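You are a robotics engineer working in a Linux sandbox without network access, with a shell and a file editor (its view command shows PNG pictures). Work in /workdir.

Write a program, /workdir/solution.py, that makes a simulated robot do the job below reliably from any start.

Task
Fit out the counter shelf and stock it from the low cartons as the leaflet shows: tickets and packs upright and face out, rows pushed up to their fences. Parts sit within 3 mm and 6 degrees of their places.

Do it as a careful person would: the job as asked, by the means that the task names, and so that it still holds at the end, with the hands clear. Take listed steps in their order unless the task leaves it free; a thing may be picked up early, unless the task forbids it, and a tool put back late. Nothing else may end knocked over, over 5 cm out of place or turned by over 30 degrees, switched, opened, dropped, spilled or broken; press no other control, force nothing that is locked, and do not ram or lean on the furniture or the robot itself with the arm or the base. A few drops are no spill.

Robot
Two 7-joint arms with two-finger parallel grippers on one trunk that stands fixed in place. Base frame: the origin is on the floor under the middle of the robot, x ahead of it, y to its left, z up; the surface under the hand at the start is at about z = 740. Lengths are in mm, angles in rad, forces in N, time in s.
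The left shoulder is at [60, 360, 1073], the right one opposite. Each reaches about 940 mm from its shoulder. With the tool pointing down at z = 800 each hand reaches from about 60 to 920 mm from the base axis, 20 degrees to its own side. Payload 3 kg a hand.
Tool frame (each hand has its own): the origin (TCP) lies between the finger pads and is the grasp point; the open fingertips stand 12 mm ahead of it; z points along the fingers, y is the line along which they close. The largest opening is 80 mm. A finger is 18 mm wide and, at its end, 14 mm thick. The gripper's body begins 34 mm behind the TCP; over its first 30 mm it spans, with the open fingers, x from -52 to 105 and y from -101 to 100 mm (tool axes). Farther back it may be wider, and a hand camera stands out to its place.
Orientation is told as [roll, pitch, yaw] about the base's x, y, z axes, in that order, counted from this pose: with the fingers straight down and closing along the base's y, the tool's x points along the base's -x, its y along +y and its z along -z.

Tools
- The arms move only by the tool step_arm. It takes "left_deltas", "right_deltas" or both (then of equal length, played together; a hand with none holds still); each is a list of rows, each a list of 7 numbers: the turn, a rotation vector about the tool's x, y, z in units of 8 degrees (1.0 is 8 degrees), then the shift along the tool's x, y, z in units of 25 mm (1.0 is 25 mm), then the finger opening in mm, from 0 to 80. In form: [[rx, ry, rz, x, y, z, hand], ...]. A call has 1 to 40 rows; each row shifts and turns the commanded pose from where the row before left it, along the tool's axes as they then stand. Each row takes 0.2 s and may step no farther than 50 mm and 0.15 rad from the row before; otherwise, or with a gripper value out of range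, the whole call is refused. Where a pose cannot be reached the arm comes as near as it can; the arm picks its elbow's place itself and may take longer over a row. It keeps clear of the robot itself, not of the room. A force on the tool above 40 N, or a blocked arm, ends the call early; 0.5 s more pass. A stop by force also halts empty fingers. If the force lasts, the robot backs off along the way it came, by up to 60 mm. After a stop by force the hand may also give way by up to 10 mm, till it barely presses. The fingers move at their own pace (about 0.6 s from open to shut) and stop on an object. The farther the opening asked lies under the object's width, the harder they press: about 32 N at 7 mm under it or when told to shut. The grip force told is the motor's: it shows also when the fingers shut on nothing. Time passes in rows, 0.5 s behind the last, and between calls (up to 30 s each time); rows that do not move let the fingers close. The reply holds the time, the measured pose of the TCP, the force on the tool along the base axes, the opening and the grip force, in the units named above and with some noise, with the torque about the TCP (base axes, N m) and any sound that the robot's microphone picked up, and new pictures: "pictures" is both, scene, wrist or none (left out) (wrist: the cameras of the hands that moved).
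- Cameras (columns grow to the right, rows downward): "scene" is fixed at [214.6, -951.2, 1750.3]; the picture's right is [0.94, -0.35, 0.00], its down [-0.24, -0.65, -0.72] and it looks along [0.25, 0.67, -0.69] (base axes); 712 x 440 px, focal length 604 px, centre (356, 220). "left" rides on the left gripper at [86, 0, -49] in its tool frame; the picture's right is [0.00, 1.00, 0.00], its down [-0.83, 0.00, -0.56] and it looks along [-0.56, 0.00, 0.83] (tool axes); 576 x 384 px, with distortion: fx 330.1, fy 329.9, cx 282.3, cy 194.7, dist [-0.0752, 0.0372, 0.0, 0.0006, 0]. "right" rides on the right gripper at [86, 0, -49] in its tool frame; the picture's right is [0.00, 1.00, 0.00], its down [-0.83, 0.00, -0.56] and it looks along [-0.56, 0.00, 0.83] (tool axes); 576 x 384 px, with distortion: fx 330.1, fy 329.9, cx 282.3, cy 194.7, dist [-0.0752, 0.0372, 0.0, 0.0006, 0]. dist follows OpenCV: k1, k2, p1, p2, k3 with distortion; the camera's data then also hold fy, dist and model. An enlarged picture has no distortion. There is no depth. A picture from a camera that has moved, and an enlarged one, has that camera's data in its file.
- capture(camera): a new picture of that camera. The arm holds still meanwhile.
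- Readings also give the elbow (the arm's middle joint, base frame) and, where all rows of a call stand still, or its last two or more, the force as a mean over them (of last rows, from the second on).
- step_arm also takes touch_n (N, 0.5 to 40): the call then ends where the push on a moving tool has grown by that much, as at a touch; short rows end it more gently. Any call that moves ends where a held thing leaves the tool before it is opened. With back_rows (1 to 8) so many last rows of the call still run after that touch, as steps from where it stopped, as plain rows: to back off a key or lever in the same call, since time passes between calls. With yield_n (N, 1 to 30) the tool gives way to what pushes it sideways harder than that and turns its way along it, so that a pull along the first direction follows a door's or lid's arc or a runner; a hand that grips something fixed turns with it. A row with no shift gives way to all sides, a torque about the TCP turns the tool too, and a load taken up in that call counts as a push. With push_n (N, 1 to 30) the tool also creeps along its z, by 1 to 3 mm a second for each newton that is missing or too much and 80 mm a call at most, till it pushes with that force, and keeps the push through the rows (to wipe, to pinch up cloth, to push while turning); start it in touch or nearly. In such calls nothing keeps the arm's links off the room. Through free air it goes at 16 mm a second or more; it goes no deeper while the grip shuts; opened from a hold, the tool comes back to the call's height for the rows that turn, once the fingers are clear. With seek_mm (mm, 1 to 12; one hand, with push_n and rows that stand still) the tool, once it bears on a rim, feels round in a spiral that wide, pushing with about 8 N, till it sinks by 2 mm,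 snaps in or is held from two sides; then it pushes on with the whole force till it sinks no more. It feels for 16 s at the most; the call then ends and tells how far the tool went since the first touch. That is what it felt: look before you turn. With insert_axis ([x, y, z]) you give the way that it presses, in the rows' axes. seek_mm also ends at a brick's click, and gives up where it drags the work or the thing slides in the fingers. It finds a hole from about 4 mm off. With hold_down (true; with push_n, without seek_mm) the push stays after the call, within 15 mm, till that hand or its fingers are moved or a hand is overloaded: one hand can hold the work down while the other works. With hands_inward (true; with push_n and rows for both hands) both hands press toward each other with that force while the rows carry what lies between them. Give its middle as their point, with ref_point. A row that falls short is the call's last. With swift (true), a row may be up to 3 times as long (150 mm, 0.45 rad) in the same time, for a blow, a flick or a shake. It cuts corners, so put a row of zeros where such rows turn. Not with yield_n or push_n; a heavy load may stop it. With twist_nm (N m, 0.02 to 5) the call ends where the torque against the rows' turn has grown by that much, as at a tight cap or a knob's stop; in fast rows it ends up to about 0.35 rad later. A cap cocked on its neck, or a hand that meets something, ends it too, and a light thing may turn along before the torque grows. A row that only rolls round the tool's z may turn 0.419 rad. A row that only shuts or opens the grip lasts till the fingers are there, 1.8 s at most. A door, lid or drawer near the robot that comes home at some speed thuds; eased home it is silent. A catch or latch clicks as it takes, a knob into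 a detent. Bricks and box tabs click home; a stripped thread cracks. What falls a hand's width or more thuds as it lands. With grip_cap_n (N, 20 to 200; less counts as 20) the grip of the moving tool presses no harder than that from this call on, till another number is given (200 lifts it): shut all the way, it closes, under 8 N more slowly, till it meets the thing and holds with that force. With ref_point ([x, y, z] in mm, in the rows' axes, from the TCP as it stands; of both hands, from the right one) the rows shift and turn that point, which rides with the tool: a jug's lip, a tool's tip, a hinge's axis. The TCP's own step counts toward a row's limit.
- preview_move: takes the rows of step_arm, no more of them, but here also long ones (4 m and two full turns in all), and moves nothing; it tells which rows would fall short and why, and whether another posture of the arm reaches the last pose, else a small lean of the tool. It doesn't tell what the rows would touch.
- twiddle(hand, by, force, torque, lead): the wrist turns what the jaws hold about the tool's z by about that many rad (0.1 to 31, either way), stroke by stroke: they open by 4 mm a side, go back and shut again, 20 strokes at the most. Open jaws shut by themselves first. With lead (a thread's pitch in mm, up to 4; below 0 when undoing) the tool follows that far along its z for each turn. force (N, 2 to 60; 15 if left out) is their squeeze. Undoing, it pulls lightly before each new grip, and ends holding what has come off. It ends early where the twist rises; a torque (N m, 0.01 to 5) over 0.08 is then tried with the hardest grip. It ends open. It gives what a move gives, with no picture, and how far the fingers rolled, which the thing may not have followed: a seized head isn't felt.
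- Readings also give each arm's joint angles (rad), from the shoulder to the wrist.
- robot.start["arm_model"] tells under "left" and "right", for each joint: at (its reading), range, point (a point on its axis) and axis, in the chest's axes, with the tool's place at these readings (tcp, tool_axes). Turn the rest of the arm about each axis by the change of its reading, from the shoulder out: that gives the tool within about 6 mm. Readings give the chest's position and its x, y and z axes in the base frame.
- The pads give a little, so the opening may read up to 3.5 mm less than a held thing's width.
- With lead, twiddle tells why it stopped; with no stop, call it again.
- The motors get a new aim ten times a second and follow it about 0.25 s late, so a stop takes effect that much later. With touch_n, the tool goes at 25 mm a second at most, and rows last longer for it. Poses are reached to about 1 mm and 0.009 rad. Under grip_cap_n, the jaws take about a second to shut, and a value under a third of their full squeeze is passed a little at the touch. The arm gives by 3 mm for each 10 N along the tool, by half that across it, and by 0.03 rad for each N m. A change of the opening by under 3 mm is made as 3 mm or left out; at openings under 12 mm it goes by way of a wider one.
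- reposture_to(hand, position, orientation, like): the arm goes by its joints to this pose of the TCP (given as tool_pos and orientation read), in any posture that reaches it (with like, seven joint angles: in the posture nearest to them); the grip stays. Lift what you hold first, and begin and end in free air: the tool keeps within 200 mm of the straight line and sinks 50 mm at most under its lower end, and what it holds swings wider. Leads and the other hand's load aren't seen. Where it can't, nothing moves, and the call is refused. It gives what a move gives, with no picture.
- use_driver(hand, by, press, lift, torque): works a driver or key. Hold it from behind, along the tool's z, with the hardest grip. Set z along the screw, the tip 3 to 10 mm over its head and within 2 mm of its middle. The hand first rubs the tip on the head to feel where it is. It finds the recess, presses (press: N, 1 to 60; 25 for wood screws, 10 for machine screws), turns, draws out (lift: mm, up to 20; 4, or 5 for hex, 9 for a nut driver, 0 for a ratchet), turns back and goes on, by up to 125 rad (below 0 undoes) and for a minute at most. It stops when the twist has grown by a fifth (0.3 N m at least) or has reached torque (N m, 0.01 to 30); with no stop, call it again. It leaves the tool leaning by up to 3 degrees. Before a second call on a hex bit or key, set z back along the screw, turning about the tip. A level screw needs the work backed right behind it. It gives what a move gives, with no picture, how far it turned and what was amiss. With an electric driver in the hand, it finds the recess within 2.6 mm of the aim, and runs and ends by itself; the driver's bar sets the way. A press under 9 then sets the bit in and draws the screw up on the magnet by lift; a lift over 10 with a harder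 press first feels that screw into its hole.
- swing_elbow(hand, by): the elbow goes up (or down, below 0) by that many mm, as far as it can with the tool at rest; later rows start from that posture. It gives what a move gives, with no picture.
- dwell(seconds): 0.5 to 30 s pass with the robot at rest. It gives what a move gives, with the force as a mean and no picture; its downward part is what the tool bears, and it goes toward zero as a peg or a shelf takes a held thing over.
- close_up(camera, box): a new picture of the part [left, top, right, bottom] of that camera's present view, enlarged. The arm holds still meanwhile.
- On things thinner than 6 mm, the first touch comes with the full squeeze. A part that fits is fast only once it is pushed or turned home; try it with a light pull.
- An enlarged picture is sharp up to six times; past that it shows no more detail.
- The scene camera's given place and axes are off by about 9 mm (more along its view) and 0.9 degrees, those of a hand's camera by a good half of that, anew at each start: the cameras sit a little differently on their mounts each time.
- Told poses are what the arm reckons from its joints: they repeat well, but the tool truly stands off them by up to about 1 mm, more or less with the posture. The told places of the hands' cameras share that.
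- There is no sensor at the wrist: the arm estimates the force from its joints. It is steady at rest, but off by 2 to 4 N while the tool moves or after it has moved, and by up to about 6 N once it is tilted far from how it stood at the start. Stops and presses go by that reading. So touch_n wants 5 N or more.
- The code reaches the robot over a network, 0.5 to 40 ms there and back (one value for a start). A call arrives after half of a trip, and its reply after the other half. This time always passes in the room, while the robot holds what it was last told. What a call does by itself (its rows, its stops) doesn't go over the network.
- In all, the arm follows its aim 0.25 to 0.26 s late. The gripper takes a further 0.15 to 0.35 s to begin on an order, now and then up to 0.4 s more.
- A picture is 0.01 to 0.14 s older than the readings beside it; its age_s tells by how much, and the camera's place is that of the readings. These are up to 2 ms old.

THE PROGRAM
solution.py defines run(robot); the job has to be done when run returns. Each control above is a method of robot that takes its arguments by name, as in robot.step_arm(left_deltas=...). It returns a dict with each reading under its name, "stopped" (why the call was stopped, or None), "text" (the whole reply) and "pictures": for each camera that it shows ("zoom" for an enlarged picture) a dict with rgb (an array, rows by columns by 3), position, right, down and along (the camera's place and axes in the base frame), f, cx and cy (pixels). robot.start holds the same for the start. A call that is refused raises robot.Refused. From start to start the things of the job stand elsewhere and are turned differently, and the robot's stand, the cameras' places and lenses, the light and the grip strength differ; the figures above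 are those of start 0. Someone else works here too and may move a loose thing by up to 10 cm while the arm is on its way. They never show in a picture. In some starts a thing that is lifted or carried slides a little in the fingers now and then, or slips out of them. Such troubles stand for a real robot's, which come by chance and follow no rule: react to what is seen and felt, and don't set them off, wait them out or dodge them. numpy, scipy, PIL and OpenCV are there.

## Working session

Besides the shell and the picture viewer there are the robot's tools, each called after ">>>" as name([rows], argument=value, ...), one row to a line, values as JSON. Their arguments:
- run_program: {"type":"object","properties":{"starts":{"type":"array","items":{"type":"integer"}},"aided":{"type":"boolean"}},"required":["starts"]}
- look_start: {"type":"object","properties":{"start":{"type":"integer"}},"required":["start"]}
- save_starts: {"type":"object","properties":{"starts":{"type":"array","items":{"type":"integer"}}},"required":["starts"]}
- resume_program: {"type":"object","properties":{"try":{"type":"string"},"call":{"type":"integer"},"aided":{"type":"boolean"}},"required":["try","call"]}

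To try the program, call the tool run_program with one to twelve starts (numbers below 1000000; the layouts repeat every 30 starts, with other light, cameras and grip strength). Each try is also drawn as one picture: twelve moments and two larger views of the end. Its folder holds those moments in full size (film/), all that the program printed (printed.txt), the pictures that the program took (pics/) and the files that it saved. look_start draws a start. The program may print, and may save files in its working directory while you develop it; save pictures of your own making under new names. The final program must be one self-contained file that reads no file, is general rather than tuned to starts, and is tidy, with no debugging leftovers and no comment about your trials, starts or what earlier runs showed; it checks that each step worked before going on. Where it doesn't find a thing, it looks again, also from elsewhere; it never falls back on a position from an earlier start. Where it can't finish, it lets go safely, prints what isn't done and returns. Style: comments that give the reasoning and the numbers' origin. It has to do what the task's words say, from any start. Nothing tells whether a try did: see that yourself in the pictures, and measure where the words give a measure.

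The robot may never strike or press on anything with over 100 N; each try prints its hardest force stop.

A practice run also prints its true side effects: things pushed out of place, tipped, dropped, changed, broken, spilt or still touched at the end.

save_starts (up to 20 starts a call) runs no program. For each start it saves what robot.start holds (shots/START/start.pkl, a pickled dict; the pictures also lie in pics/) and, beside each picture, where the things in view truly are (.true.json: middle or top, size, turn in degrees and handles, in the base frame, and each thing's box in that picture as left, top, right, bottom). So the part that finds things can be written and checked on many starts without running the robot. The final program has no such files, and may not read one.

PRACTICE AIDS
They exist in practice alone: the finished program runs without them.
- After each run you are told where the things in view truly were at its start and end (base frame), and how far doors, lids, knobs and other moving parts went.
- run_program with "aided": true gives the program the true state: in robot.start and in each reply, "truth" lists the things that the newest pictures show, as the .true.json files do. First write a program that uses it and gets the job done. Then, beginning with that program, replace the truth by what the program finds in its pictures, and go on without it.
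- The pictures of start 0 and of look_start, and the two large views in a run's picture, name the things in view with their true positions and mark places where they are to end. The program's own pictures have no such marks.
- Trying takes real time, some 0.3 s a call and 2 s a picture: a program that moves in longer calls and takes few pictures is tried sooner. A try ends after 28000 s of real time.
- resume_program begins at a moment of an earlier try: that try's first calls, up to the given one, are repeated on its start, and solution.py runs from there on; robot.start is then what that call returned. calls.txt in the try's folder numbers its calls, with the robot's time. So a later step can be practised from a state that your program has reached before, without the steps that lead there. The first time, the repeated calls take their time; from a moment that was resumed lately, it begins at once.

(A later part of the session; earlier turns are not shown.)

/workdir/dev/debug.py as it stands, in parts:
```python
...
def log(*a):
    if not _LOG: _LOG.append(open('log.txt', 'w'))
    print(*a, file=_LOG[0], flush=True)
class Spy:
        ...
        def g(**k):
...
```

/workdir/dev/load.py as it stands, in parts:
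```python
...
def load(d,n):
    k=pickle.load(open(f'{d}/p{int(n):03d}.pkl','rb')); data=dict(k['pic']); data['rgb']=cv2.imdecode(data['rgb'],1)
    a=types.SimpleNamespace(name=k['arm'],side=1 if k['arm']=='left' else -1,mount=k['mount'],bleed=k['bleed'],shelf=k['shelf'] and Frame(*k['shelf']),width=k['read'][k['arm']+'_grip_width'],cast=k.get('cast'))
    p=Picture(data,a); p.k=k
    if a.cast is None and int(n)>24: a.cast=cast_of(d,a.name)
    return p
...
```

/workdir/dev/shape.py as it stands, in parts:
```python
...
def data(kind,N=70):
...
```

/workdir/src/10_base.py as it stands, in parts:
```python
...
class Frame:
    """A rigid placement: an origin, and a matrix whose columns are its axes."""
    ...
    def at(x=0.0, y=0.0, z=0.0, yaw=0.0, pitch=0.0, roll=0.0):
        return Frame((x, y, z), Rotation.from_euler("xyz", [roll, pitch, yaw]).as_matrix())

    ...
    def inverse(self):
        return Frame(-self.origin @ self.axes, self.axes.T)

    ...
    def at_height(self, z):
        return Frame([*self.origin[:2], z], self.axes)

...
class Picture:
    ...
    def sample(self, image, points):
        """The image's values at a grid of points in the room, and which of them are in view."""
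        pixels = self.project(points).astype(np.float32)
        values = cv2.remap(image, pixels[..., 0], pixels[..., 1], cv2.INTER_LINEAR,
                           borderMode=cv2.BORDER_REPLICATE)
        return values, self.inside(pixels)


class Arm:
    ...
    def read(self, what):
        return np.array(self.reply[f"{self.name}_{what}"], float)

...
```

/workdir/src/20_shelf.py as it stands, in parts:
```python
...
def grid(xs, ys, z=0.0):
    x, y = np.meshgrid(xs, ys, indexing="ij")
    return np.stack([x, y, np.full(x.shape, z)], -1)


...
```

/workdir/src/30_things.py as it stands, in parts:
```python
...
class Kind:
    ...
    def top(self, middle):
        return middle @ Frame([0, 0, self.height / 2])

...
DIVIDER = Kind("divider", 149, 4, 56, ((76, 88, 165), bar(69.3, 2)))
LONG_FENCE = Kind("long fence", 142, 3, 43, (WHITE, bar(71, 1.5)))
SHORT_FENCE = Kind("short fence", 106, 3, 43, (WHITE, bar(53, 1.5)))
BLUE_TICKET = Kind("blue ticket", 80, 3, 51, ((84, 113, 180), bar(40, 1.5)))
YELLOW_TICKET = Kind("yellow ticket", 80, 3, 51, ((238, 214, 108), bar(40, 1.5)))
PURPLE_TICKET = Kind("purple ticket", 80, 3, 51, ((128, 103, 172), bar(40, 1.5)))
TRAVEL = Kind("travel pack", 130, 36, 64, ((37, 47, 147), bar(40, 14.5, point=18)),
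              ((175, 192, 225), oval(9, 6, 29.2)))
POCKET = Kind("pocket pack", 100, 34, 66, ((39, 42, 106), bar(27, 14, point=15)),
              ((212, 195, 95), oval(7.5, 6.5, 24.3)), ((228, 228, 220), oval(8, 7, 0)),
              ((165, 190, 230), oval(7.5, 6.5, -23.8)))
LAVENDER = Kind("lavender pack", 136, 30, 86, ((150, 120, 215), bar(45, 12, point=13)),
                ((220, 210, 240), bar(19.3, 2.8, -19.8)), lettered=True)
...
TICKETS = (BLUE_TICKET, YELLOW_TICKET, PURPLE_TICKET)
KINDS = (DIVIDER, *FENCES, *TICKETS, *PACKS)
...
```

```bash
cd /workdir && cat dev/lg.sh; grep -v "^   #\|^way\|^row\|^LANE" runs/063_start96/log.txt | cut -c1-150 | head -120
```

```text
#!/bin/sh
# lg.sh RUN FROM TO
sed -n "/#$2 /,/#$3 /p" runs/$1/log.txt | grep -v "^way\|^SURVEY\|^=====\|0\.59[0-9]*, .*w[78][0-9.]*/80\|0\.6[0-9]*, .*w[78][0-9.]*/80" | sed 's/ t[0-9.]* / /; s/stopped in row \([0-9]*\) ([a-z ]*): the force on the tool changed.*/TOUCH\1/; s/; the commanded.*//; s/^   //; s/'"'"'//g; s/, /,/g' | cut -c1-${4:-150}
===== divider 75.0 204.0
RACK 8.323444238450977 0.0 -0.019999999999999907
SURVEY divider True [359.73 -35.   774.  ] None
SURVEY divider True [390.78 -35.64 774.  ] None
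SURVEY divider True [363.99 160.56 774.  ] None
SURVEY divider True [394.63 159.35 774.  ] None
SURVEY long fence True [331.24  81.06 767.5 ] None
SURVEY long fence True [326.82 -84.78 767.5 ] None
SURVEY long fence False [333.98 211.92 767.5 ] None
SURVEY long fence False [425.87  73.89 767.5 ] None
SURVEY long fence False [296.79  49.64 767.5 ] None
SURVEY short fence True [330.76  63.17 767.5 ] None
SURVEY short fence False [333.53 193.9  767.5 ] None
SURVEY short fence False [328.49 -48.21 767.5 ] None
SURVEY short fence False [296.64  31.64 767.5 ] None
SURVEY blue ticket True [297.72 -59.92 771.5 ] None
SURVEY blue ticket False [395.41 192.29 771.5 ] None
SURVEY blue ticket False [363.75 192.74 771.5 ] None
SURVEY blue ticket False [359.54 -68.68 771.5 ] None
SURVEY blue ticket False [392.45  -5.65 771.5 ] None
SURVEY blue ticket False [360.18  -5.13 771.5 ] None
SURVEY blue ticket False [391.84 -69.42 771.5 ] None
SURVEY yellow ticket True [302.94 229.08 771.5 ] None
SURVEY yellow ticket False [301.42 153.26 771.5 ] None
SURVEY yellow ticket False [357.29 227.94 771.5 ] None
SURVEY yellow ticket False [384.12 226.74 771.5 ] None
SURVEY yellow ticket False [295.15 -16.96 771.5 ] None
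SURVEY yellow ticket False [ 294.15 -141.26  771.5 ] None
SURVEY yellow ticket False [ 376.77 -102.61  771.5 ] None
SURVEY yellow ticket False [324.94  26.78 771.5 ] None
SURVEY purple ticket True [300.36  64.53 771.5 ] None
SURVEY purple ticket False [355.23 -69.7  771.5 ] None
SURVEY purple ticket False [360.67 129.56 771.5 ] None
SURVEY purple ticket False [386.41 -70.01 771.5 ] None
SURVEY purple ticket False [387.98  -4.71 771.5 ] None
SURVEY purple ticket False [356.72  -3.67 771.5 ] None
see divider 36 0.5 [363.81 162.5  802.  ] -1.2 None
HELD carried 44 divider None
touch [-0.12  0.14 -0.36]
placed 50 0.36 [3.77 0.59 0.  ] None
placed 52 0.31 [3.26 0.9  0.  ] None
GAUGE divider 3.7 1.3
placed 58 0.41 [-0.08  0.68  0.  ] None
placed 60 0.33 [-0.34  0.98  0.  ] None
GAUGE divider -0.1 0.7
===== divider 75.0 56.0
see divider 62 0.46 [394.26 161.74 802.  ] -1.1 None
HELD carried 70 divider None
touch [-0.31 -0.32  0.64]
placed 76 0.38 [-0.06  1.07  0.  ] None
placed 78 0.39 [-0.26  1.1   0.  ] None
GAUGE divider -0.1 0.5
===== divider 75.0 -56.0
see divider 82 0.69 [358.54 -37.29 802.  ] -1.0 None
HELD carried 90 divider None
touch [-0.18  0.16  0.72]
placed 96 0.32 [ 0.19 -0.76  0.  ] None
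placed 98 0.34 [ 0.41 -1.1   0.  ] None
GAUGE divider 0.2 -0.6
===== divider 75.0 -204.0
see divider 100 0.67 [389.22 -38.02 802.  ] -1.1 None
HELD carried 108 divider None
touch [0.31 0.25 0.75]
placed 114 0.35 [-0.54 -0.79  0.  ] None
placed 116 0.25 [ 2.22 -0.95  0.  ] None
GAUGE divider -0.6 -7.4
ASTRAY it does not sit in its slot
===== divider 75.0 -204.0
see divider 121 0.34 [ 541.34 -154.72  811.44] 90.1 None
placed 123 0.33 [ 0.3 -0.1  0. ] None
placed 125 0.28 [-0.25 -0.19  0.  ] None
GAUGE divider 0.3 -1.4
see divider 127 0.36 [ 540.68 -154.75  810.02] 90.1 None
HELD carried 135 divider None
touch [ 0.9   0.25 -1.85]
placed 141 0.32 [-0.39 -1.51  0.  ] None
placed 143 0.25 [-0.12 -1.81  0.  ] None
GAUGE divider -0.4 -0.7
===== long fence -2.1 130.0
see long fence 147 0.52 [330.23  80.65 789.  ] -1.1 None
HELD carried 155 long fence None
touch [ 0.28 -0.83 -1.6 ]
placed 161 0.41 [-0.11  0.37  0.  ] None
placed 163 0.46 [-0.15  4.68  0.  ] None
GAUGE long fence -0.1 0.1
===== short fence -2.1 0.0
see short fence 165 0.56 [332.28 193.91 789.  ] -1.1 None
see short fence 167 0.58 [327.34 -67.73 789.  ] -1.2 None
see short fence 169 0.55 [327.45 -67.87 789.  ] -1.2 None
see short fence 171 0.14 [287.58  62.58 789.  ] -1.1 None
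see short fence 173 0.12 [295.08  74.36 789.  ] -0.5 None
see short fence 175 0.13 [294.77  72.96 789.  ] -1.1 None
RACK 11.466690729752997 0.0 -0.0039999999999998925
SURVEY long fence True [326.26 -85.16 767.5 ] None
SURVEY long fence False [333.02 212.38 767.5 ] None
SURVEY long fence False [378.83 338.29 767.5 ] None
SURVEY short fence True [332.59 194.35 767.5 ] None
SURVEY short fence False [327.89 -48.61 767.5 ] None
SURVEY short fence False [ 416.77 -235.49  767.5 ] None
SURVEY short fence False [ 441.51 -187.99  767.5 ] None
SURVEY blue ticket True [296.47 -58.89 771.5 ] None
SURVEY yellow ticket True [392.96 227.53 771.5 ] None
SURVEY yellow ticket False [301.54 228.27 771.5 ] None
SURVEY yellow ticket False [355.98 227.95 771.5 ] None
SURVEY yellow ticket False [300.37 150.22 771.5 ] None
SURVEY yellow ticket False [382.1  155.64 771.5 ] None
SURVEY yellow ticket False [334.07  81.23 771.5 ] None
SURVEY yellow ticket False [377.3  -44.58 771.5 ] None
SURVEY yellow ticket False [350.97   6.12 771.5 ] None
SURVEY yellow ticket False [324.36  15.57 771.5 ] None
SURVEY yellow ticket False [389.    76.89 771.5 ] None
SURVEY purple ticket True [297.16  64.54 771.5 ] None
SURVEY purple ticket False [298.88 -60.85 771.5 ] None
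SURVEY purple ticket False [ 371.52 -246.    771.5 ] None
SURVEY purple ticket False [ 308.4  -248.35  771.5 ] None
see short fence 185 0.57 [332.24 193.87 789.  ] -1.1 None
see short fence 187 0.58 [327.12 -67.8  789.  ] -1.0 None
see short fence 189 0.55 [327.2  -67.55 789.  ] -1.0 None
see short fence 193 0.22 [ 435.17 -215.85  789.  ] -4.4 None
see short fence 195 0.3 [ 451.31 -253.15  789.  ] 4.1 None
```

```bash
cd /workdir && ls runs/063_start96/p0[23]*.pkl | tr '\n' ' '; python3 dev/mo.py runs/063_start96 2 30 34 147 165 114 116; cat dev/mo.py; cat dev/load.py
```

```text
runs/063_start96/p020.pkl runs/063_start96/p022.pkl runs/063_start96/p024.pkl runs/063_start96/p028.pkl runs/063_start96/p032.pkl runs/063_start96/p036.pkl import sys,glob,cv2,pickle,numpy as np
d=sys.argv[1]; cols=int(sys.argv[2]); ims=[]
for n in sys.argv[3:]:
    if '/' in n: d=n; continue
    im=cv2.imdecode(pickle.load(open(f'{d}/p{int(n):03d}.pkl','rb'))['pic']['rgb'],1); im=cv2.resize(im[::-1,::-1,::-1],(576,384)).copy(); cv2.putText(im,n,(5,375),0,.7,(0,255,255),2); ims.append(im)
while len(ims)%cols: ims.append(0*ims[0])
cv2.imwrite('view/a.jpg',np.vstack([np.hstack(ims[i:i+cols]) for i in range(0,len(ims),cols)]),[1,92])
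import pickle,glob,sys,types
import numpy as np,cv2
np.set_printoptions(precision=2,suppress=True,linewidth=200)
for f in sorted(glob.glob('/workdir/src/*.py')): exec(compile(open(f).read(),f,'exec'))
def load(d,n):
    k=pickle.load(open(f'{d}/p{int(n):03d}.pkl','rb')); data=dict(k['pic']); data['rgb']=cv2.imdecode(data['rgb'],1)
    a=types.SimpleNamespace(name=k['arm'],side=1 if k['arm']=='left' else -1,mount=k['mount'],bleed=k['bleed'],shelf=k['shelf'] and Frame(*k['shelf']),width=k['read'][k['arm']+'_grip_width'],cast=k.get('cast'))
    p=Picture(data,a); p.k=k
    if a.cast is None and int(n)>24: a.cast=cast_of(d,a.name)
    return p
def index(d): return pickle.load(open(d+'/index.pk','rb'))
def sheet(ims,cols,name='view/a.jpg'):
    h=max(i.shape[0] for i in ims); w=max(i.shape[1] for i in ims)
    ims=[np.pad(np.clip(i if i.ndim==3 else np.dstack([i]*3),0,255).astype(np.uint8),((0,h-i.shape[0]+2),(0,w-i.shape[1]+2),(0,0))) for i in ims]
    while len(ims)%cols: ims.append(0*ims[0])
    cv2.imwrite(name,np.vstack([np.hstack(ims[i:i+cols]) for i in range(0,len(ims),cols)])[...,::-1],[1,92])
import functools
@functools.lru_cache(None)
def cast_of(d,h):
    P=[p for p in [load(d,f[-7:-4]) for f in sorted(glob.glob(d+'/p*.pkl'))[:10]] if p.arm.name==h]; p=P[4]
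    v,ok=p.sample(p.rgb,p.arm.shelf(grid(np.arange(10,140,5.),np.arange(-200,200,5.)))); m=np.median(v[ok],0); return m/m[1]/DECK_TINTTraceback (most recent call last):
  File "/workdir/dev/mo.py", line 5, in <module>
    im=cv2.imdecode(pickle.load(open(f'{d}/p{int(n):03d}.pkl','rb'))['pic']['rgb'],1); im=cv2.resize(im[::-1,::-1,::-1],(576,384)).copy(); cv2.putText(im,n,(5,375),0,.7,(0,255,255),2); ims.append(im)
                                ~~~~^^^^^^^^^^^^^^^^^^^^^^^^^^^^^^^
FileNotFoundError: [Errno 2] No such file or directory: 'runs/063_start96/p030.pkl'
```

View /workdir/view/a.jpg

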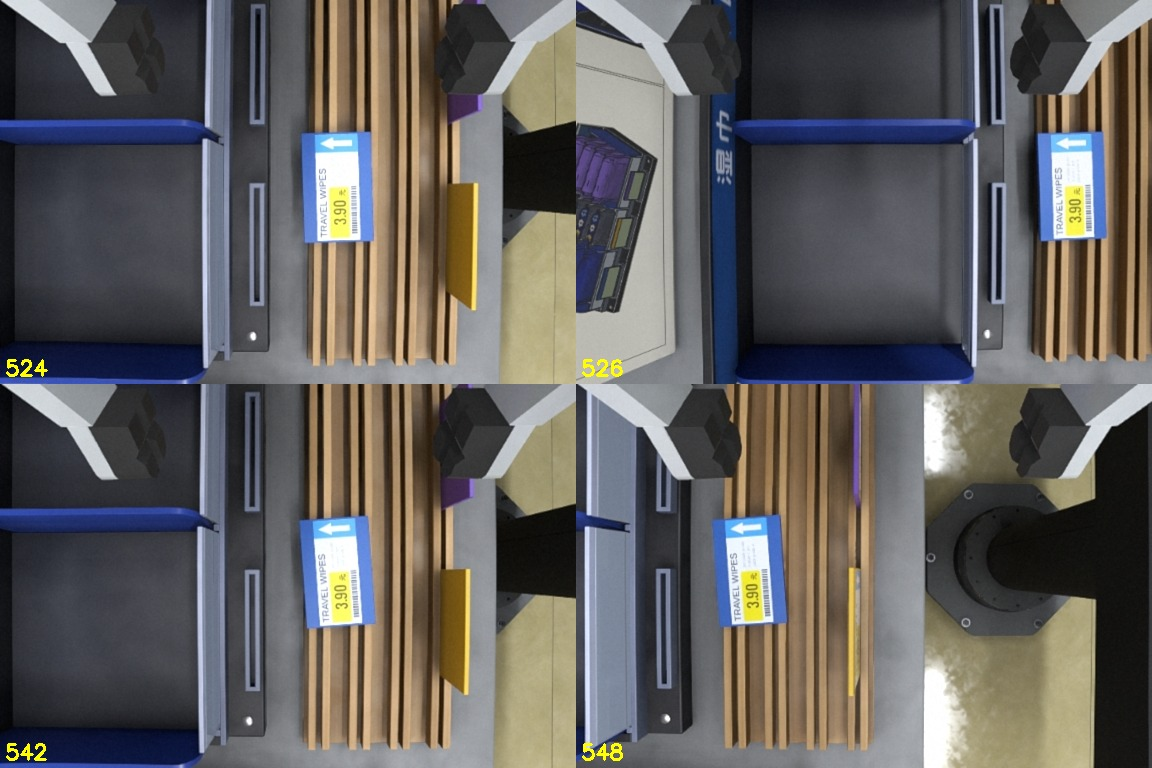

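```bash
cd /workdir && python3 dev/mo.py runs/063_start96 2 28 32 147 165 114 116
```

```text
(no output)
```

View /workdir/view/a.jpg

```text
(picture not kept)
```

```bash
cd /workdir && grep -v "^   #\|^way\|^row\|^LANE\|^HELD" runs/063_start92/log.txt | cut -c1-130 | grep -v "^SURVEY [dlsbp]" | awk 'NR<=135' | sed 's/ None$//' | grep -n "yellow\|ASTRAY\|placed 1[0-3][0-9] \|TROUBLE\| L[0-9]"
```

```text
3:SURVEY yellow ticket True [334.73 322.54 771.5 ]
4:SURVEY yellow ticket False [333.85 281.83 771.5 ]
5:SURVEY yellow ticket False [390.05 322.41 771.5 ]
6:SURVEY yellow ticket False [417.48 321.57 771.5 ]
27:placed 102 0.3 [0.39 0.03 0.  ]
28:placed 104 0.31 [ 5.04 -0.26  0.  ]
30:ASTRAY it does not sit in its slot
33:placed 111 0.36 [ 0.11 -0.19  0.  ]
34:placed 113 0.25 [-3.93  0.55  0.  ]
38:placed 129 0.2 [0.34 0.11 0.  ]
39:placed 131 0.11 [-0.75  1.47  0.  ]
40:ASTRAY it does not stand in its slot
74:SURVEY yellow ticket True [425.86 300.62 771.5 ]
75:SURVEY yellow ticket False [333.4  282.27 771.5 ]
76:SURVEY yellow ticket False [388.82 301.16 771.5 ]
77:SURVEY yellow ticket False [362.   301.18 771.5 ]
78:SURVEY yellow ticket False [414.22  -8.07 771.5 ]
84:===== yellow ticket -27.3 0.0
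85:see yellow ticket 243 0.52 [429.4  320.85 797.  ] -0.8
86:see yellow ticket 245 0.12 [422.05 324.57 797.  ] 0.0
87:see yellow ticket 247 0.38 [428.64 325.72 797.  ] -1.1
88:see yellow ticket 249 0.12 [422.1  326.08 797.  ] -0.2
89:see yellow ticket 253 0.36 [353.39 318.82 797.  ] -1.1
90:see yellow ticket 255 0.4 [372.8  324.17 797.  ] 0.0
91:see yellow ticket 257 0.32 [361.72 327.28 797.  ] -0.7
92:see yellow ticket 259 0.34 [373.8 325.6 797. ] 0.7
93:see yellow ticket 263 0.45 [385.56 326.55 797.  ] -0.7
94:see yellow ticket 265 0.25 [388.3  327.06 797.  ] -0.3
95:see yellow ticket 267 0.48 [388.41 326.05 797.  ] -0.3
96:see yellow ticket 269 0.4 [388.87 321.18 797.  ] -0.7
97:see yellow ticket 271 0.35 [388.77 324.81 797.  ] -0.7
98:ASTRAY the fingers did not close on it
99:===== yellow ticket -27.3 0.0
100:see yellow ticket 279 0.15 [389.08 326.15 797.  ] -0.2
102:  L289 0.38/0.11 [331 281 781] [-1 -1 15] 
104:  L301 0.15/0.13 [407 247 765] [179   0  67] 
106:  L313 0.05/0.03 [497 450 762] [-81   0  67] 
108:  L323 0.11/0.09 [502 559 784] [-44   0  19] 
110:  L333 0.23/0.05 [333 282 772] [0 0 7] 
112:  L345 0.15/0.14 [407 264 765] [179   0  68] 
114:  L355 0.21/0.00 [350 338 754] [ -1   0 107] 
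115:TROUBLE it is lost
116:see yellow ticket 360 0.13 [397.45 326.36 797.  ] -1.4
117:see yellow ticket 362 0.44 [398.52 326.15 797.  ] -0.5
119:  L372 0.37/0.12 [330 281 777] [ 0  0 15] 
121:  L384 0.16/0.15 [407 226 764] [179   0  69] 
123:  L396 0.04/0.03 [499 449 764] [ 98   0 -64] 
125:  L406 0.11/0.07 [502 559 787] [-34   0  -4] 
127:  L416 0.05/0.04 [410  78 772] [179   0 -30] 
129:  L428 0.21/0.00 [348 338 757] [180   0  72] 
130:TROUBLE it is lost
131:see yellow ticket 433 0.15 [390.3  326.08 797.  ] 0.3
132:see yellow ticket 435 0.32 [388.93 326.56 797.  ] -0.7
135:GAUGE yellow ticket -0.3 9.0
```

```bash
cd /workdir && ls runs/063_start92/p2[12]*.pkl | tr '\n' ' '; grep -n "^see\|^=====\|^RACK" runs/063_start92/log.txt | sed -n 18,34p | cut -c1-100; python3 dev/mo.py runs/063_start92 2 28 243 271 104 131 281
```

```text
runs/063_start92/p216.pkl runs/063_start92/p218.pkl runs/063_start92/p220.pkl runs/063_start92/p222.pkl runs/063_start92/p224.pkl 246:see long fence 163 0.52 [365.2  306.68 789.  ] -0.4 None
270:===== short fence -2.1 0.0
273:see short fence 183 0.79 [363.4  156.07 789.  ] -0.3 None
295:===== long fence -2.1 -130.0
298:see long fence 201 0.71 [362.2    7.21 789.  ] -0.5 None
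322:===== blue ticket -27.3 130.0
327:RACK 11.027237340151427 0.0 -0.007999999999999896
338:see blue ticket 224 0.74 [328.22  31.4  797.  ] -0.5 None
361:===== yellow ticket -27.3 0.0
364:see yellow ticket 243 0.52 [429.4  320.85 797.  ] -0.8 None
367:see yellow ticket 245 0.12 [422.05 324.57 797.  ] 0.0 None
370:see yellow ticket 247 0.38 [428.64 325.72 797.  ] -1.1 None
373:see yellow ticket 249 0.12 [422.1  326.08 797.  ] -0.2 None
378:see yellow ticket 253 0.36 [353.39 318.82 797.  ] -1.1 None
381:see yellow ticket 255 0.4 [372.8  324.17 797.  ] 0.0 None
384:see yellow ticket 257 0.32 [361.72 327.28 797.  ] -0.7 None
387:see yellow ticket 259 0.34 [373.8 325.6 797. ] 0.7 None
```

View /workdir/view/a.jpg

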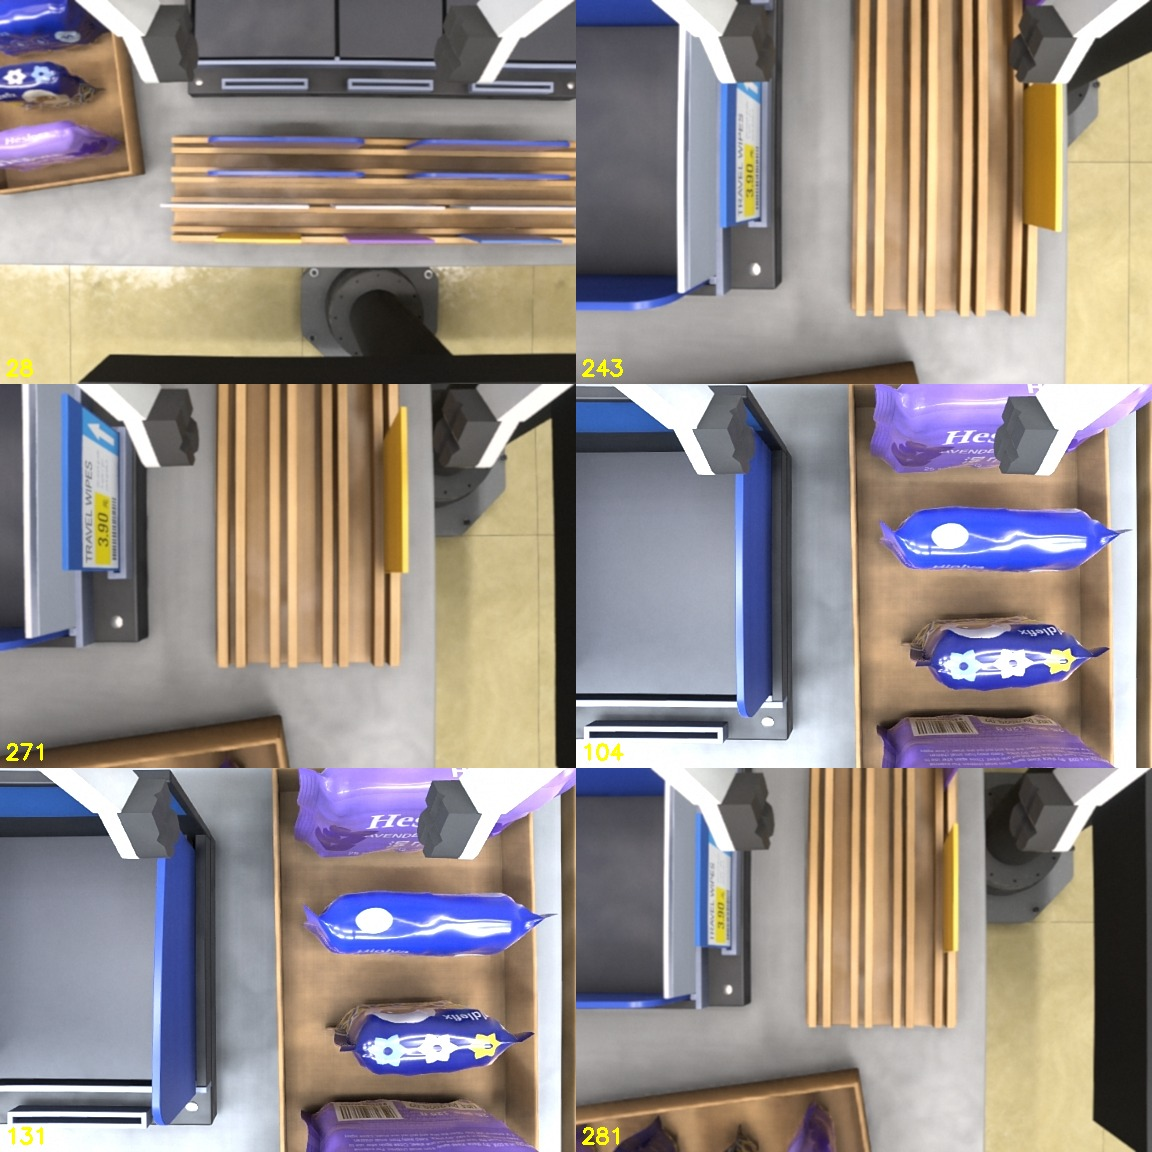

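```bash
cd /workdir && cat > dev/cat.py <<'EOF'
# catalogue of runs: which have survey pictures / see / placed events
import glob,re,os,collections
S=collections.defaultdict(list)
for d in sorted(glob.glob('runs/*')):
    if not os.path.exists(d+'/log.txt'): continue
    t=open(d+'/log.txt').read()
    n=len(glob.glob(d+'/p*.pkl'))
    if n and os.path.exists(d+'/p028.pkl') and os.path.exists(d+'/p032.pkl'):
        S[int(d.split('start')[1])].append((d[5:8],len(re.findall(r'^see (?!\w+ pack)',t,re.M)),len(re.findall(r'^see \w+ pack',t,re.M)),len(re.findall('^GAUGE',t,re.M))))
for s in sorted(S): print(s,S[s][-3:])
EOF
python3 dev/cat.py; ls dev; df -h . | tail -1
```

```text
0 [('014', 0, 0, 0)]
1 [('014', 0, 0, 0)]
2 [('014', 0, 0, 0)]
3 [('014', 0, 0, 0)]
4 [('008', 0, 0, 0), ('009', 0, 0, 0)]
5 [('014', 0, 0, 0)]
11 [('014', 0, 0, 0)]
16 [('014', 0, 0, 0)]
20 [('014', 0, 0, 0)]
66 [('041', 0, 4, 0), ('046', 53, 0, 11), ('047', 72, 0, 11)]
68 [('040', 0, 7, 0), ('047', 53, 0, 11)]
69 [('040', 0, 3, 0), ('046', 55, 0, 10)]
71 [('046', 46, 0, 15)]
73 [('047', 49, 0, 18)]
74 [('047', 32, 0, 8)]
75 [('046', 21, 0, 10)]
76 [('048', 14, 10, 11)]
77 [('048', 13, 10, 13)]
78 [('048', 10, 10, 15)]
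79 [('048', 14, 11, 10)]
80 [('049', 8, 8, 7)]
81 [('049', 7, 5, 8)]
82 [('049', 7, 5, 8)]
83 [('049', 12, 14, 8)]
84 [('060', 15, 0, 3)]
85 [('060', 28, 0, 12)]
86 [('060', 11, 0, 1)]
87 [('060', 30, 0, 7), ('062', 6, 0, 3)]
88 [('061', 12, 0, 5)]
89 [('061', 13, 0, 3), ('062', 35, 0, 18)]
90 [('061', 10, 0, 2)]
91 [('061', 14, 0, 4), ('062', 35, 0, 12)]
92 [('063', 37, 12, 15)]
93 [('063', 15, 10, 11)]
94 [('063', 13, 10, 12)]
95 [('063', 13, 10, 12)]
96 [('063', 73, 24, 13)]
97 [('063', 13, 10, 10)]
98 [('063', 12, 10, 16)]
99 [('063', 16, 10, 13)]
ba0.py
ba1.py
base.py
calls.sh
cat.py
chk.py
debug.py
drops.py
ed.py
ev1.py
ev10.py
ev11.py
ev12.py
ev13.py
ev2.py
ev3.py
ev4.py
ev5.py
ev6.py
ev7.py
ev8.py
ev9.py
exp1.py
exp10.py
exp11.py
exp11_ok.py
exp12.py
exp13.py
exp14.py
exp15.py
exp16.py
exp17.py
exp18.py
exp19.py
exp2.py
exp3.py
exp4.py
exp5.py
exp6.py
exp7.py
exp8.py
exp9.py
fake.py
geo.py
harvest.py
harvest2.py
harvest3.py
ik.py
last.py
ld.py
lg.sh
lg2.sh
load.py
m2.py
mkprint.py
mo.py
mol.sh
mont.py
moved.py
quad.py
resume.py
rows.pk
shape.py
skins.pk
skins2.pk
src_v1
x.sh
/dev/vda        252G  8.2G   73G  11% /
```

```bash
cd /workdir && grep -n "def find_rack" -A32 src/45_finding.py; grep -n "cast" src/*.py; grep -n "def calibrate" -A40 src/20_shelf.py
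```

```text
219:def find_rack(pictures, guess, boxes):
220-    """The rack is loose, and may have been shifted across or turned. Its rails are the reddest
221-    thing in view; they repeat, so the match that is nearer to the guess is preferred."""
222-    xs, ys, yaws = np.arange(-110, 110.1, 0.5), np.arange(-190, 191, 10), np.arange(-0.12, 0.121, 0.004)
223-    across = xs[abs(xs) < RACK_HALF[0] + 12]
224-    weights = np.interp(np.min(abs(across[:, None] - RACK_SLOTS), 1), [1, 3, 7, 9, 14], [-1.5, 1, 1, -1, 0])
225-    weights[abs(across) > RACK_HALF[0] + 1] = -1
226-    maps = [np.dstack([np.clip(picture.rgb / picture.arm.cast @ [1, 0, -1], 0, 120), picture.clear(boxes)])
227-            for picture in pictures]
228-
229-    def scores(yaw):
230-        points = (guess.at_height(RAILS_Z) @ Frame.at(yaw=yaw))(grid(xs, ys))
231-        values, inside = map(np.hstack, zip(*(picture.sample(image, points) for picture, image in zip(pictures, maps))))
232-        seen = inside * values[..., 1]
233-        return np.correlate(np.sum(values[..., 0] * seen, 1) / (seen.sum(1) + 10), weights + 0.15) / len(across)
234-
235-    shifts = xs[:1 - len(across)] - across[0]
236-    table = np.array([scores(yaw) - 0.05 * np.hypot(shifts, 100 * yaw) for yaw in yaws])
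237-    i, j = np.unravel_index(table.argmax(), table.shape)
238-    log('RACK', table.max(), shifts[j], yaws[i])
239-    return guess @ Frame.at(yaw=yaws[i]) @ Frame([shifts[j], 0, 0]) if table.max() > 0 else guess
240-
241-
242-def look_round(arm, place):
243-    return [arm.look_down(np.array([*place.origin[:2] + shift, VIEWS_Z])) for shift in VIEWS]
244-
245-
246-def locate(pictures, kind, last, boxes):
247-    """The frame of a thing that lies near where it last was, and is none of these boxes; or None."""
248-    found = poses_of(pictures, kind, last, boxes)
249-    located(pictures[0].arm, kind, last, boxes, found)
250-    score, middle = found[0]
251-    if score < (0.4 if kind.is_pack else 0.22):
src/10_base.py:187:        self.cast = np.ones(3)       # the camera's colour cast
src/20_shelf.py:15:DECK_TINT = (0.97, 1.0, 1.09)             # its grey, as a camera without a colour cast sees it
src/20_shelf.py:238:    arm.cast = np.median(deck[seen], 0) / np.median(deck[seen][:, 1]) / DECK_TINT
src/45_finding.py:57:    rgb = cv2.GaussianBlur(picture.rgb, (0, 0), 0.7) / np.float32(picture.arm.cast)
src/45_finding.py:197:    maps = [np.sqrt(likeness(picture.rgb / np.float32(picture.arm.cast), kind.colours[0])) for picture in pictures]
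src/45_finding.py:226:    maps = [np.dstack([np.clip(picture.rgb / picture.arm.cast @ [1, 0, -1], 0, 120), picture.clear(boxes)])
210:def calibrate(arm):
211-    """Finds the bare shelf, and from views of it at several turns of the wrist finds how the
212-    hand's camera sits: an error of the mount turns with the hand, the shelf does not."""
213-    side = arm.side
214-    for x, y in ((430, 200), (520, 120), (340, 260)):
215-        arm.move(hand(x, 40 + side * y, 1130, pitch=0.2))
216-        picture = arm.look()
217-        arm.shelf = Frame.at(x + 100, 40, DECK_Z)
218-        score, *match = match_shelf(picture, arm.shelf, 260, np.radians(np.arange(-12, 13, 1.5)),
219-                                    np.arange(0.955, 1.05, 0.015))
220-        if score > 0.35:
221-            break
222-    else:
223-        raise Trouble("the shelf was not found")
224-    matches = [(picture, *match)]
225-    fit_matches(arm, matches)
226-    for view in (hand(0, side * 150, 910, side * 1.1), hand(50, side * 100, 900),
227-                 hand(-10, side * 110, 910, pitch=0.45), hand(10, side * 60, 880, -side * 1.57)):
228-        arm.move(arm.shelf.at_height(0) @ view)
229-        picture = arm.look()
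230-        score, *match = match_shelf(picture, arm.shelf, 30, np.radians([-1.5, -0.75, 0, 0.75, 1.5]),
231-                                    np.arange(0.955, 1.05, 0.015))
232-        if score > 0.25:
233-            matches.append((picture, *match))
234-            fit_matches(arm, matches)
235-    if len(matches) < 4 or fit_edges(arm, [match[0] for match in matches]) > 0.6:
236-        raise Trouble(f"the {arm.name} camera could not be calibrated on the shelf")
237-    deck, seen = picture.sample(picture.rgb, arm.shelf(grid(np.arange(10, 140, 5), np.arange(-200, 200, 5))))
238-    arm.cast = np.median(deck[seen], 0) / np.median(deck[seen][:, 1]) / DECK_TINT
239-
240-
```

```bash
cd /workdir && cat > dev/data.py <<'EOF'
# data sets for the plates' perception
exec(open('/workdir/dev/load.py').read())
import re,os,json
def log(*a): pass
KN={k.name:k for k in KINDS}
NM={'lane':DIVIDER,'long':LONG_FENCE,'short':SHORT_FENCE,'blue price':BLUE_TICKET,'yellow':YELLOW_TICKET,'purple':PURPLE_TICKET,'travel':TRAVEL,'pocket':POCKET,'lavender':LAVENDER}
def kind_of(name): return next((k for n,k in NM.items() if name.startswith(n)),None)
@functools.lru_cache(None)
def truth0(s):
    out={}
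    for f in glob.glob(f'/workdir/shots/{s%30}/**/*.true.json',recursive=True):
        j=json.load(open(f)); j=j if isinstance(j,list) else j.get('things',j)
        for t in j:
            k=kind_of(t['name'])
            if k: out[tuple(np.round(t['centre']))]=(k,k.top(Frame.at(*t['centre'],np.radians(t['yaw']+90))))
    return list(out.values())
def surveys():
    S={}
    for d in sorted(glob.glob('/workdir/runs/*')):
        if int(d.split('/')[-1][:3])>=46 and os.path.exists(d+'/p028.pkl') and os.path.exists(d+'/p032.pkl') and 'SURVEY' in open(d+'/log.txt').read()[:12000]: S[int(d.split('start')[1])]=d
    return S
EOF
cat > /tmp/a.py <<'EOF'
exec(open('/workdir/dev/data.py').read())
print([(s,len([1 for k,f in truth0(s) if not k.is_pack]),len([1 for k,f in truth0(s) if k.is_pack])) for s in range(30)])
for s in (92,96): print([(k.name[:4],f.origin.round()) for k,f in truth0(s)][:10])
print(sorted(surveys()))
EOF
python3 /tmp/a.py
```

```text
[(0, 10, 6), (1, 10, 6), (2, 10, 6), (3, 10, 6), (4, 10, 6), (5, 10, 6), (6, 10, 6), (7, 10, 6), (8, 10, 6), (9, 10, 6), (10, 10, 6), (11, 10, 6), (12, 10, 6), (13, 10, 6), (14, 10, 6), (15, 10, 6), (16, 10, 6), (17, 9, 7), (18, 10, 6), (19, 10, 6), (20, 10, 6), (21, 10, 6), (22, 10, 6), (23, 10, 6), (24, 10, 6), (25, 10, 6), (26, 10, 6), (27, 10, 6), (28, 10, 6), (29, 10, 6)]
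[('divi', array([396., 257., 802.])), ('divi', array([394.,  57., 802.])), ('divi', array([427., 257., 802.])), ('divi', array([425.,  57., 802.])), ('long', array([365., 307., 788.])), ('blue', array([332.,  33., 796.])), ('shor', array([364., 158., 788.])), ('yell', array([334., 283., 796.])), ('long', array([363.,   9., 788.])), ('purp', array([333., 158., 796.]))]
[('divi', array([363., 164., 802.])), ('divi', array([359., -36., 802.])), ('divi', array([394., 163., 802.])), ('divi', array([390., -37., 802.])), ('long', array([333., 213., 788.])), ('blue', array([296., -60., 796.])), ('shor', array([330.,  65., 788.])), ('yell', array([301., 190., 796.])), ('long', array([327., -84., 788.])), ('purp', array([299.,  65., 796.]))]
[66, 68, 69, 71, 73, 74, 75, 76, 77, 78, 79, 80, 81, 82, 83, 84, 85, 86, 87, 88, 89, 90, 91, 92, 93, 94, 95, 96, 97, 98, 99]
```

```bash
cd /workdir && cat >> dev/data.py <<'EOF'
def sees(packs=False):
    """(run, n, kind, logged frame, true frame or None) of the looks at things over the rack"""
    out=[]
    for d in sorted(glob.glob('/workdir/runs/*')):
        if int(d.split('/')[-1][:3])<46 or not os.path.exists(d+'/p028.pkl') or not os.path.exists(d+'/p004.pkl'): continue
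        s=int(d.split('start')[1]); t=open(d+'/log.txt').read()
        if 'SURVEY divider' not in t[:12000]: continue
        if int(d.split('/')[-1][:3])<63: t=t.split('ASTRAY')[0] if 'MOVE gap' in t else t
        for m in re.finditer(r'^see (\w+ ?\w*) (\d+) (\S+) \[(.*?)\] (\S+)',t,re.M):
            k=KN[m[1]]
            if k.is_pack!=packs: continue
            f=Frame.at(*map(float,m[4].split()),np.radians(float(m[5])))
            tr=[g for kk,g in truth0(s) if kk is k and np.all(abs(g.inverse()(f.origin))<[7,4,3])]
            out.append((d,int(m[2]),k,f,float(m[3]),tr[0] if tr else None))
    return out
EOF
cat > /tmp/a.py <<'EOF'
exec(open('/workdir/dev/data.py').read())
import collections
C=collections.defaultdict(dict)
for d,n,k,f,sc,tr in sees():
    if not tr: continue
    p=load(d,n); c=np.median(p.sample(p.rgb,f(grid([0],np.linspace(-.8,.8,20)*k.end)))[0][0],0)
    key=(d.split('start')[1],p.arm.name[0]); C[k.name.split()[-1] if 'fence' in k.name else k.name][key]=(c,p.arm.cast,sc)
    if k in TICKETS:
        w=p.sample(p.rgb,tr.at_height(756)(grid([26,36,57,67],np.linspace(-30,30,9))))[0].reshape(-1,3); C['wood'][key]=(np.median(w,0),p.arm.cast,0)
for nm,D in C.items():
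    c=np.array([v[0] for v in D.values()]); cast=np.array([v[1] for v in D.values()])
    for tag,x in (('raw',c),('cast',c/cast)):
        l=np.log(x+8); a=l[:,0]-l[:,1]; b=l[:,1]-l[:,2]
        print(f'{nm:14s}{tag:5s}',len(c),np.median(x,0).round(),'lum',np.percentile(x.mean(1),[0,50,100]).round(),'r/g',np.percentile(a,[0,10,50,90,100]),'g/b',np.percentile(b,[0,10,50,90,100]))
    print('   score',np.percentile([v[2] for v in D.values()],[0,10,50,100]))
print(np.percentile([v[1] for v in C['divider'].values()],[0,10,50,90,100],axis=0))
EOF
python3 /tmp/a.py
```

```text
divider       raw   58 [ 87. 102. 172.] lum [ 76. 122. 182.] r/g [-0.28 -0.21 -0.15 -0.08 -0.01] g/b [-0.75 -0.61 -0.52 -0.42 -0.35]
divider       cast  58 [ 86. 102. 174.] lum [ 77. 122. 178.] r/g [-0.25 -0.2  -0.16 -0.12 -0.09] g/b [-0.66 -0.59 -0.51 -0.43 -0.36]
   score [0.34 0.47 0.55 0.7 ]
fence         raw   42 [213. 227. 239.] lum [180. 230. 255.] r/g [-0.1  -0.06 -0.02  0.01  0.05] g/b [-0.2  -0.12 -0.07 -0.   -0.  ]
fence         cast  42 [218. 227. 240.] lum [179. 229. 254.] r/g [-0.06 -0.05 -0.04 -0.02  0.05] g/b [-0.13 -0.11 -0.08 -0.01  0.06]
   score [0.48 0.57 0.69 0.82]
blue ticket   raw   18 [ 91. 124. 196.] lum [119. 140. 166.] r/g [-0.41 -0.36 -0.32 -0.25 -0.24] g/b [-0.52 -0.49 -0.45 -0.41 -0.38]
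blue ticket   cast  18 [ 90. 124. 197.] lum [118. 136. 166.] r/g [-0.37 -0.37 -0.32 -0.28 -0.27] g/b [-0.51 -0.48 -0.45 -0.41 -0.4 ]
   score [0.62 0.65 0.71 0.84]
wood          raw   28 [150. 126.  93.] lum [ 64. 124. 232.] r/g [-0.05  0.02  0.18  0.25  0.28] g/b [-0.26  0.12  0.27  0.35  0.43]
wood          cast  28 [151. 126.  92.] lum [ 64. 122. 231.] r/g [-0.12  0.02  0.17  0.21  0.23] g/b [-0.29  0.13  0.28  0.34  0.37]
   score [0. 0. 0. 0.]
purple ticket raw   15 [133. 105. 187.] lum [118. 140. 170.] r/g [0.18 0.19 0.22 0.26 0.27] g/b [-0.74 -0.6  -0.58 -0.5  -0.47]
purple ticket cast  15 [128. 105. 197.] lum [118. 142. 170.] r/g [0.18 0.18 0.21 0.24 0.26] g/b [-0.65 -0.65 -0.59 -0.52 -0.5 ]
   score [0.57 0.73 0.77 0.83]
yellow ticket raw   13 [241. 215. 100.] lum [143. 191. 226.] r/g [0.   0.07 0.12 0.17 0.2 ] g/b [0.4  0.56 0.75 0.82 0.84]
yellow ticket cast  13 [244. 215. 106.] lum [143. 190. 226.] r/g [0.01 0.04 0.13 0.15 0.16] g/b [0.42 0.56 0.73 0.8  0.91]
   score [0.37 0.38 0.57 0.65]
[[0.92 1.   0.9 ]
 [0.96 1.   0.97]
 [1.01 1.   1.01]
 [1.06 1.   1.05]
 [1.12 1.   1.1 ]]
```

>>> save_starts(starts=[1020,1021,1022,1023,1024,1025,1026,1027,1028,1029,1030,1031,1032,1033,1034,1035,1036,1037,1038,1039])

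```text
shots/1020: start.pkl, pics/000_scene.true.json, pics/000_right.true.json, pics/000_left.true.json
shots/1021: start.pkl, pics/000_scene.true.json, pics/000_right.true.json, pics/000_left.true.json
shots/1022: start.pkl, pics/000_scene.true.json, pics/000_right.true.json, pics/000_left.true.json
shots/1023: start.pkl, pics/000_scene.true.json, pics/000_right.true.json, pics/000_left.true.json
shots/1024: start.pkl, pics/000_scene.true.json, pics/000_right.true.json, pics/000_left.true.json
shots/1025: start.pkl, pics/000_scene.true.json, pics/000_right.true.json, pics/000_left.true.json
shots/1026: start.pkl, pics/000_scene.true.json, pics/000_right.true.json, pics/000_left.true.json
shots/1027: start.pkl, pics/000_scene.true.json, pics/000_right.true.json, pics/000_left.true.json
shots/1028: start.pkl, pics/000_scene.true.json, pics/000_right.true.json, pics/000_left.true.json
shots/1029: start.pkl, pics/000_scene.true.json, pics/000_right.true.json, pics/000_left.true.json
shots/1030: start.pkl, pics/000_scene.true.json, pics/000_right.true.json, pics/000_left.true.json
shots/1031: start.pkl, pics/000_scene.true.json, pics/000_right.true.json, pics/000_left.true.json
shots/1032: start.pkl, pics/000_scene.true.json, pics/000_right.true.json, pics/000_left.true.json
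shots/1033: start.pkl, pics/000_scene.true.json, pics/000_right.true.json, pics/000_left.true.json
shots/1034: start.pkl, pics/000_scene.true.json, pics/000_right.true.json, pics/000_left.true.json
shots/1035: start.pkl, pics/000_scene.true.json, pics/000_right.true.json, pics/000_left.true.json
shots/1036: start.pkl, pics/000_scene.true.json, pics/000_right.true.json, pics/000_left.true.json
shots/1037: start.pkl, pics/000_scene.true.json, pics/000_right.true.json, pics/000_left.true.json
shots/1038: start.pkl, pics/000_scene.true.json, pics/000_right.true.json, pics/000_left.true.json
shots/1039: start.pkl, pics/000_scene.true.json, pics/000_right.true.json, pics/000_left.true.json
```

>>> save_starts(starts=[1040,1041,1042,1043,1044,1045,1046,1047,1048,1049,1050,1051,1052,1053,1054,1055,1056,1057,1058,1059])

```text
shots/1040: start.pkl, pics/000_scene.true.json, pics/000_right.true.json, pics/000_left.true.json
shots/1041: start.pkl, pics/000_scene.true.json, pics/000_right.true.json, pics/000_left.true.json
shots/1042: start.pkl, pics/000_scene.true.json, pics/000_right.true.json, pics/000_left.true.json
shots/1043: start.pkl, pics/000_scene.true.json, pics/000_right.true.json, pics/000_left.true.json
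shots/1044: start.pkl, pics/000_scene.true.json, pics/000_right.true.json, pics/000_left.true.json
shots/1045: start.pkl, pics/000_scene.true.json, pics/000_right.true.json, pics/000_left.true.json
shots/1046: start.pkl, pics/000_scene.true.json, pics/000_right.true.json, pics/000_left.true.json
shots/1047: start.pkl, pics/000_scene.true.json, pics/000_right.true.json, pics/000_left.true.json
shots/1048: start.pkl, pics/000_scene.true.json, pics/000_right.true.json, pics/000_left.true.json
shots/1049: start.pkl, pics/000_scene.true.json, pics/000_right.true.json, pics/000_left.true.json
shots/1050: start.pkl, pics/000_scene.true.json, pics/000_right.true.json, pics/000_left.true.json
shots/1051: start.pkl, pics/000_scene.true.json, pics/000_right.true.json, pics/000_left.true.json
shots/1052: start.pkl, pics/000_scene.true.json, pics/000_right.true.json, pics/000_left.true.json
shots/1053: start.pkl, pics/000_scene.true.json, pics/000_right.true.json, pics/000_left.true.json
shots/1054: start.pkl, pics/000_scene.true.json, pics/000_right.true.json, pics/000_left.true.json
shots/1055: start.pkl, pics/000_scene.true.json, pics/000_right.true.json, pics/000_left.true.json
shots/1056: start.pkl, pics/000_scene.true.json, pics/000_right.true.json, pics/000_left.true.json
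shots/1057: start.pkl, pics/000_scene.true.json, pics/000_right.true.json, pics/000_left.true.json
shots/1058: start.pkl, pics/000_scene.true.json, pics/000_right.true.json, pics/000_left.true.json
shots/1059: start.pkl, pics/000_scene.true.json, pics/000_right.true.json, pics/000_left.true.json
```

>>> save_starts(starts=[1060,1061,1062,1063,1064,1065,1066,1067,1068,1069,1070,1071,1072,1073,1074,1075,1076,1077,1078,1079])

```text
shots/1060: start.pkl, pics/000_scene.true.json, pics/000_right.true.json, pics/000_left.true.json
shots/1061: start.pkl, pics/000_scene.true.json, pics/000_right.true.json, pics/000_left.true.json
shots/1062: start.pkl, pics/000_scene.true.json, pics/000_right.true.json, pics/000_left.true.json
shots/1063: start.pkl, pics/000_scene.true.json, pics/000_right.true.json, pics/000_left.true.json
shots/1064: start.pkl, pics/000_scene.true.json, pics/000_right.true.json, pics/000_left.true.json
shots/1065: start.pkl, pics/000_scene.true.json, pics/000_right.true.json, pics/000_left.true.json
shots/1066: start.pkl, pics/000_scene.true.json, pics/000_right.true.json, pics/000_left.true.json
shots/1067: start.pkl, pics/000_scene.true.json, pics/000_right.true.json, pics/000_left.true.json
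shots/1068: start.pkl, pics/000_scene.true.json, pics/000_right.true.json, pics/000_left.true.json
shots/1069: start.pkl, pics/000_scene.true.json, pics/000_right.true.json, pics/000_left.true.json
shots/1070: start.pkl, pics/000_scene.true.json, pics/000_right.true.json, pics/000_left.true.json
shots/1071: start.pkl, pics/000_scene.true.json, pics/000_right.true.json, pics/000_left.true.json
shots/1072: start.pkl, pics/000_scene.true.json, pics/000_right.true.json, pics/000_left.true.json
shots/1073: start.pkl, pics/000_scene.true.json, pics/000_right.true.json, pics/000_left.true.json
shots/1074: start.pkl, pics/000_scene.true.json, pics/000_right.true.json, pics/000_left.true.json
shots/1075: start.pkl, pics/000_scene.true.json, pics/000_right.true.json, pics/000_left.true.json
shots/1076: start.pkl, pics/000_scene.true.json, pics/000_right.true.json, pics/000_left.true.json
shots/1077: start.pkl, pics/000_scene.true.json, pics/000_right.true.json, pics/000_left.true.json
shots/1078: start.pkl, pics/000_scene.true.json, pics/000_right.true.json, pics/000_left.true.json
shots/1079: start.pkl, pics/000_scene.true.json, pics/000_right.true.json, pics/000_left.true.json
```

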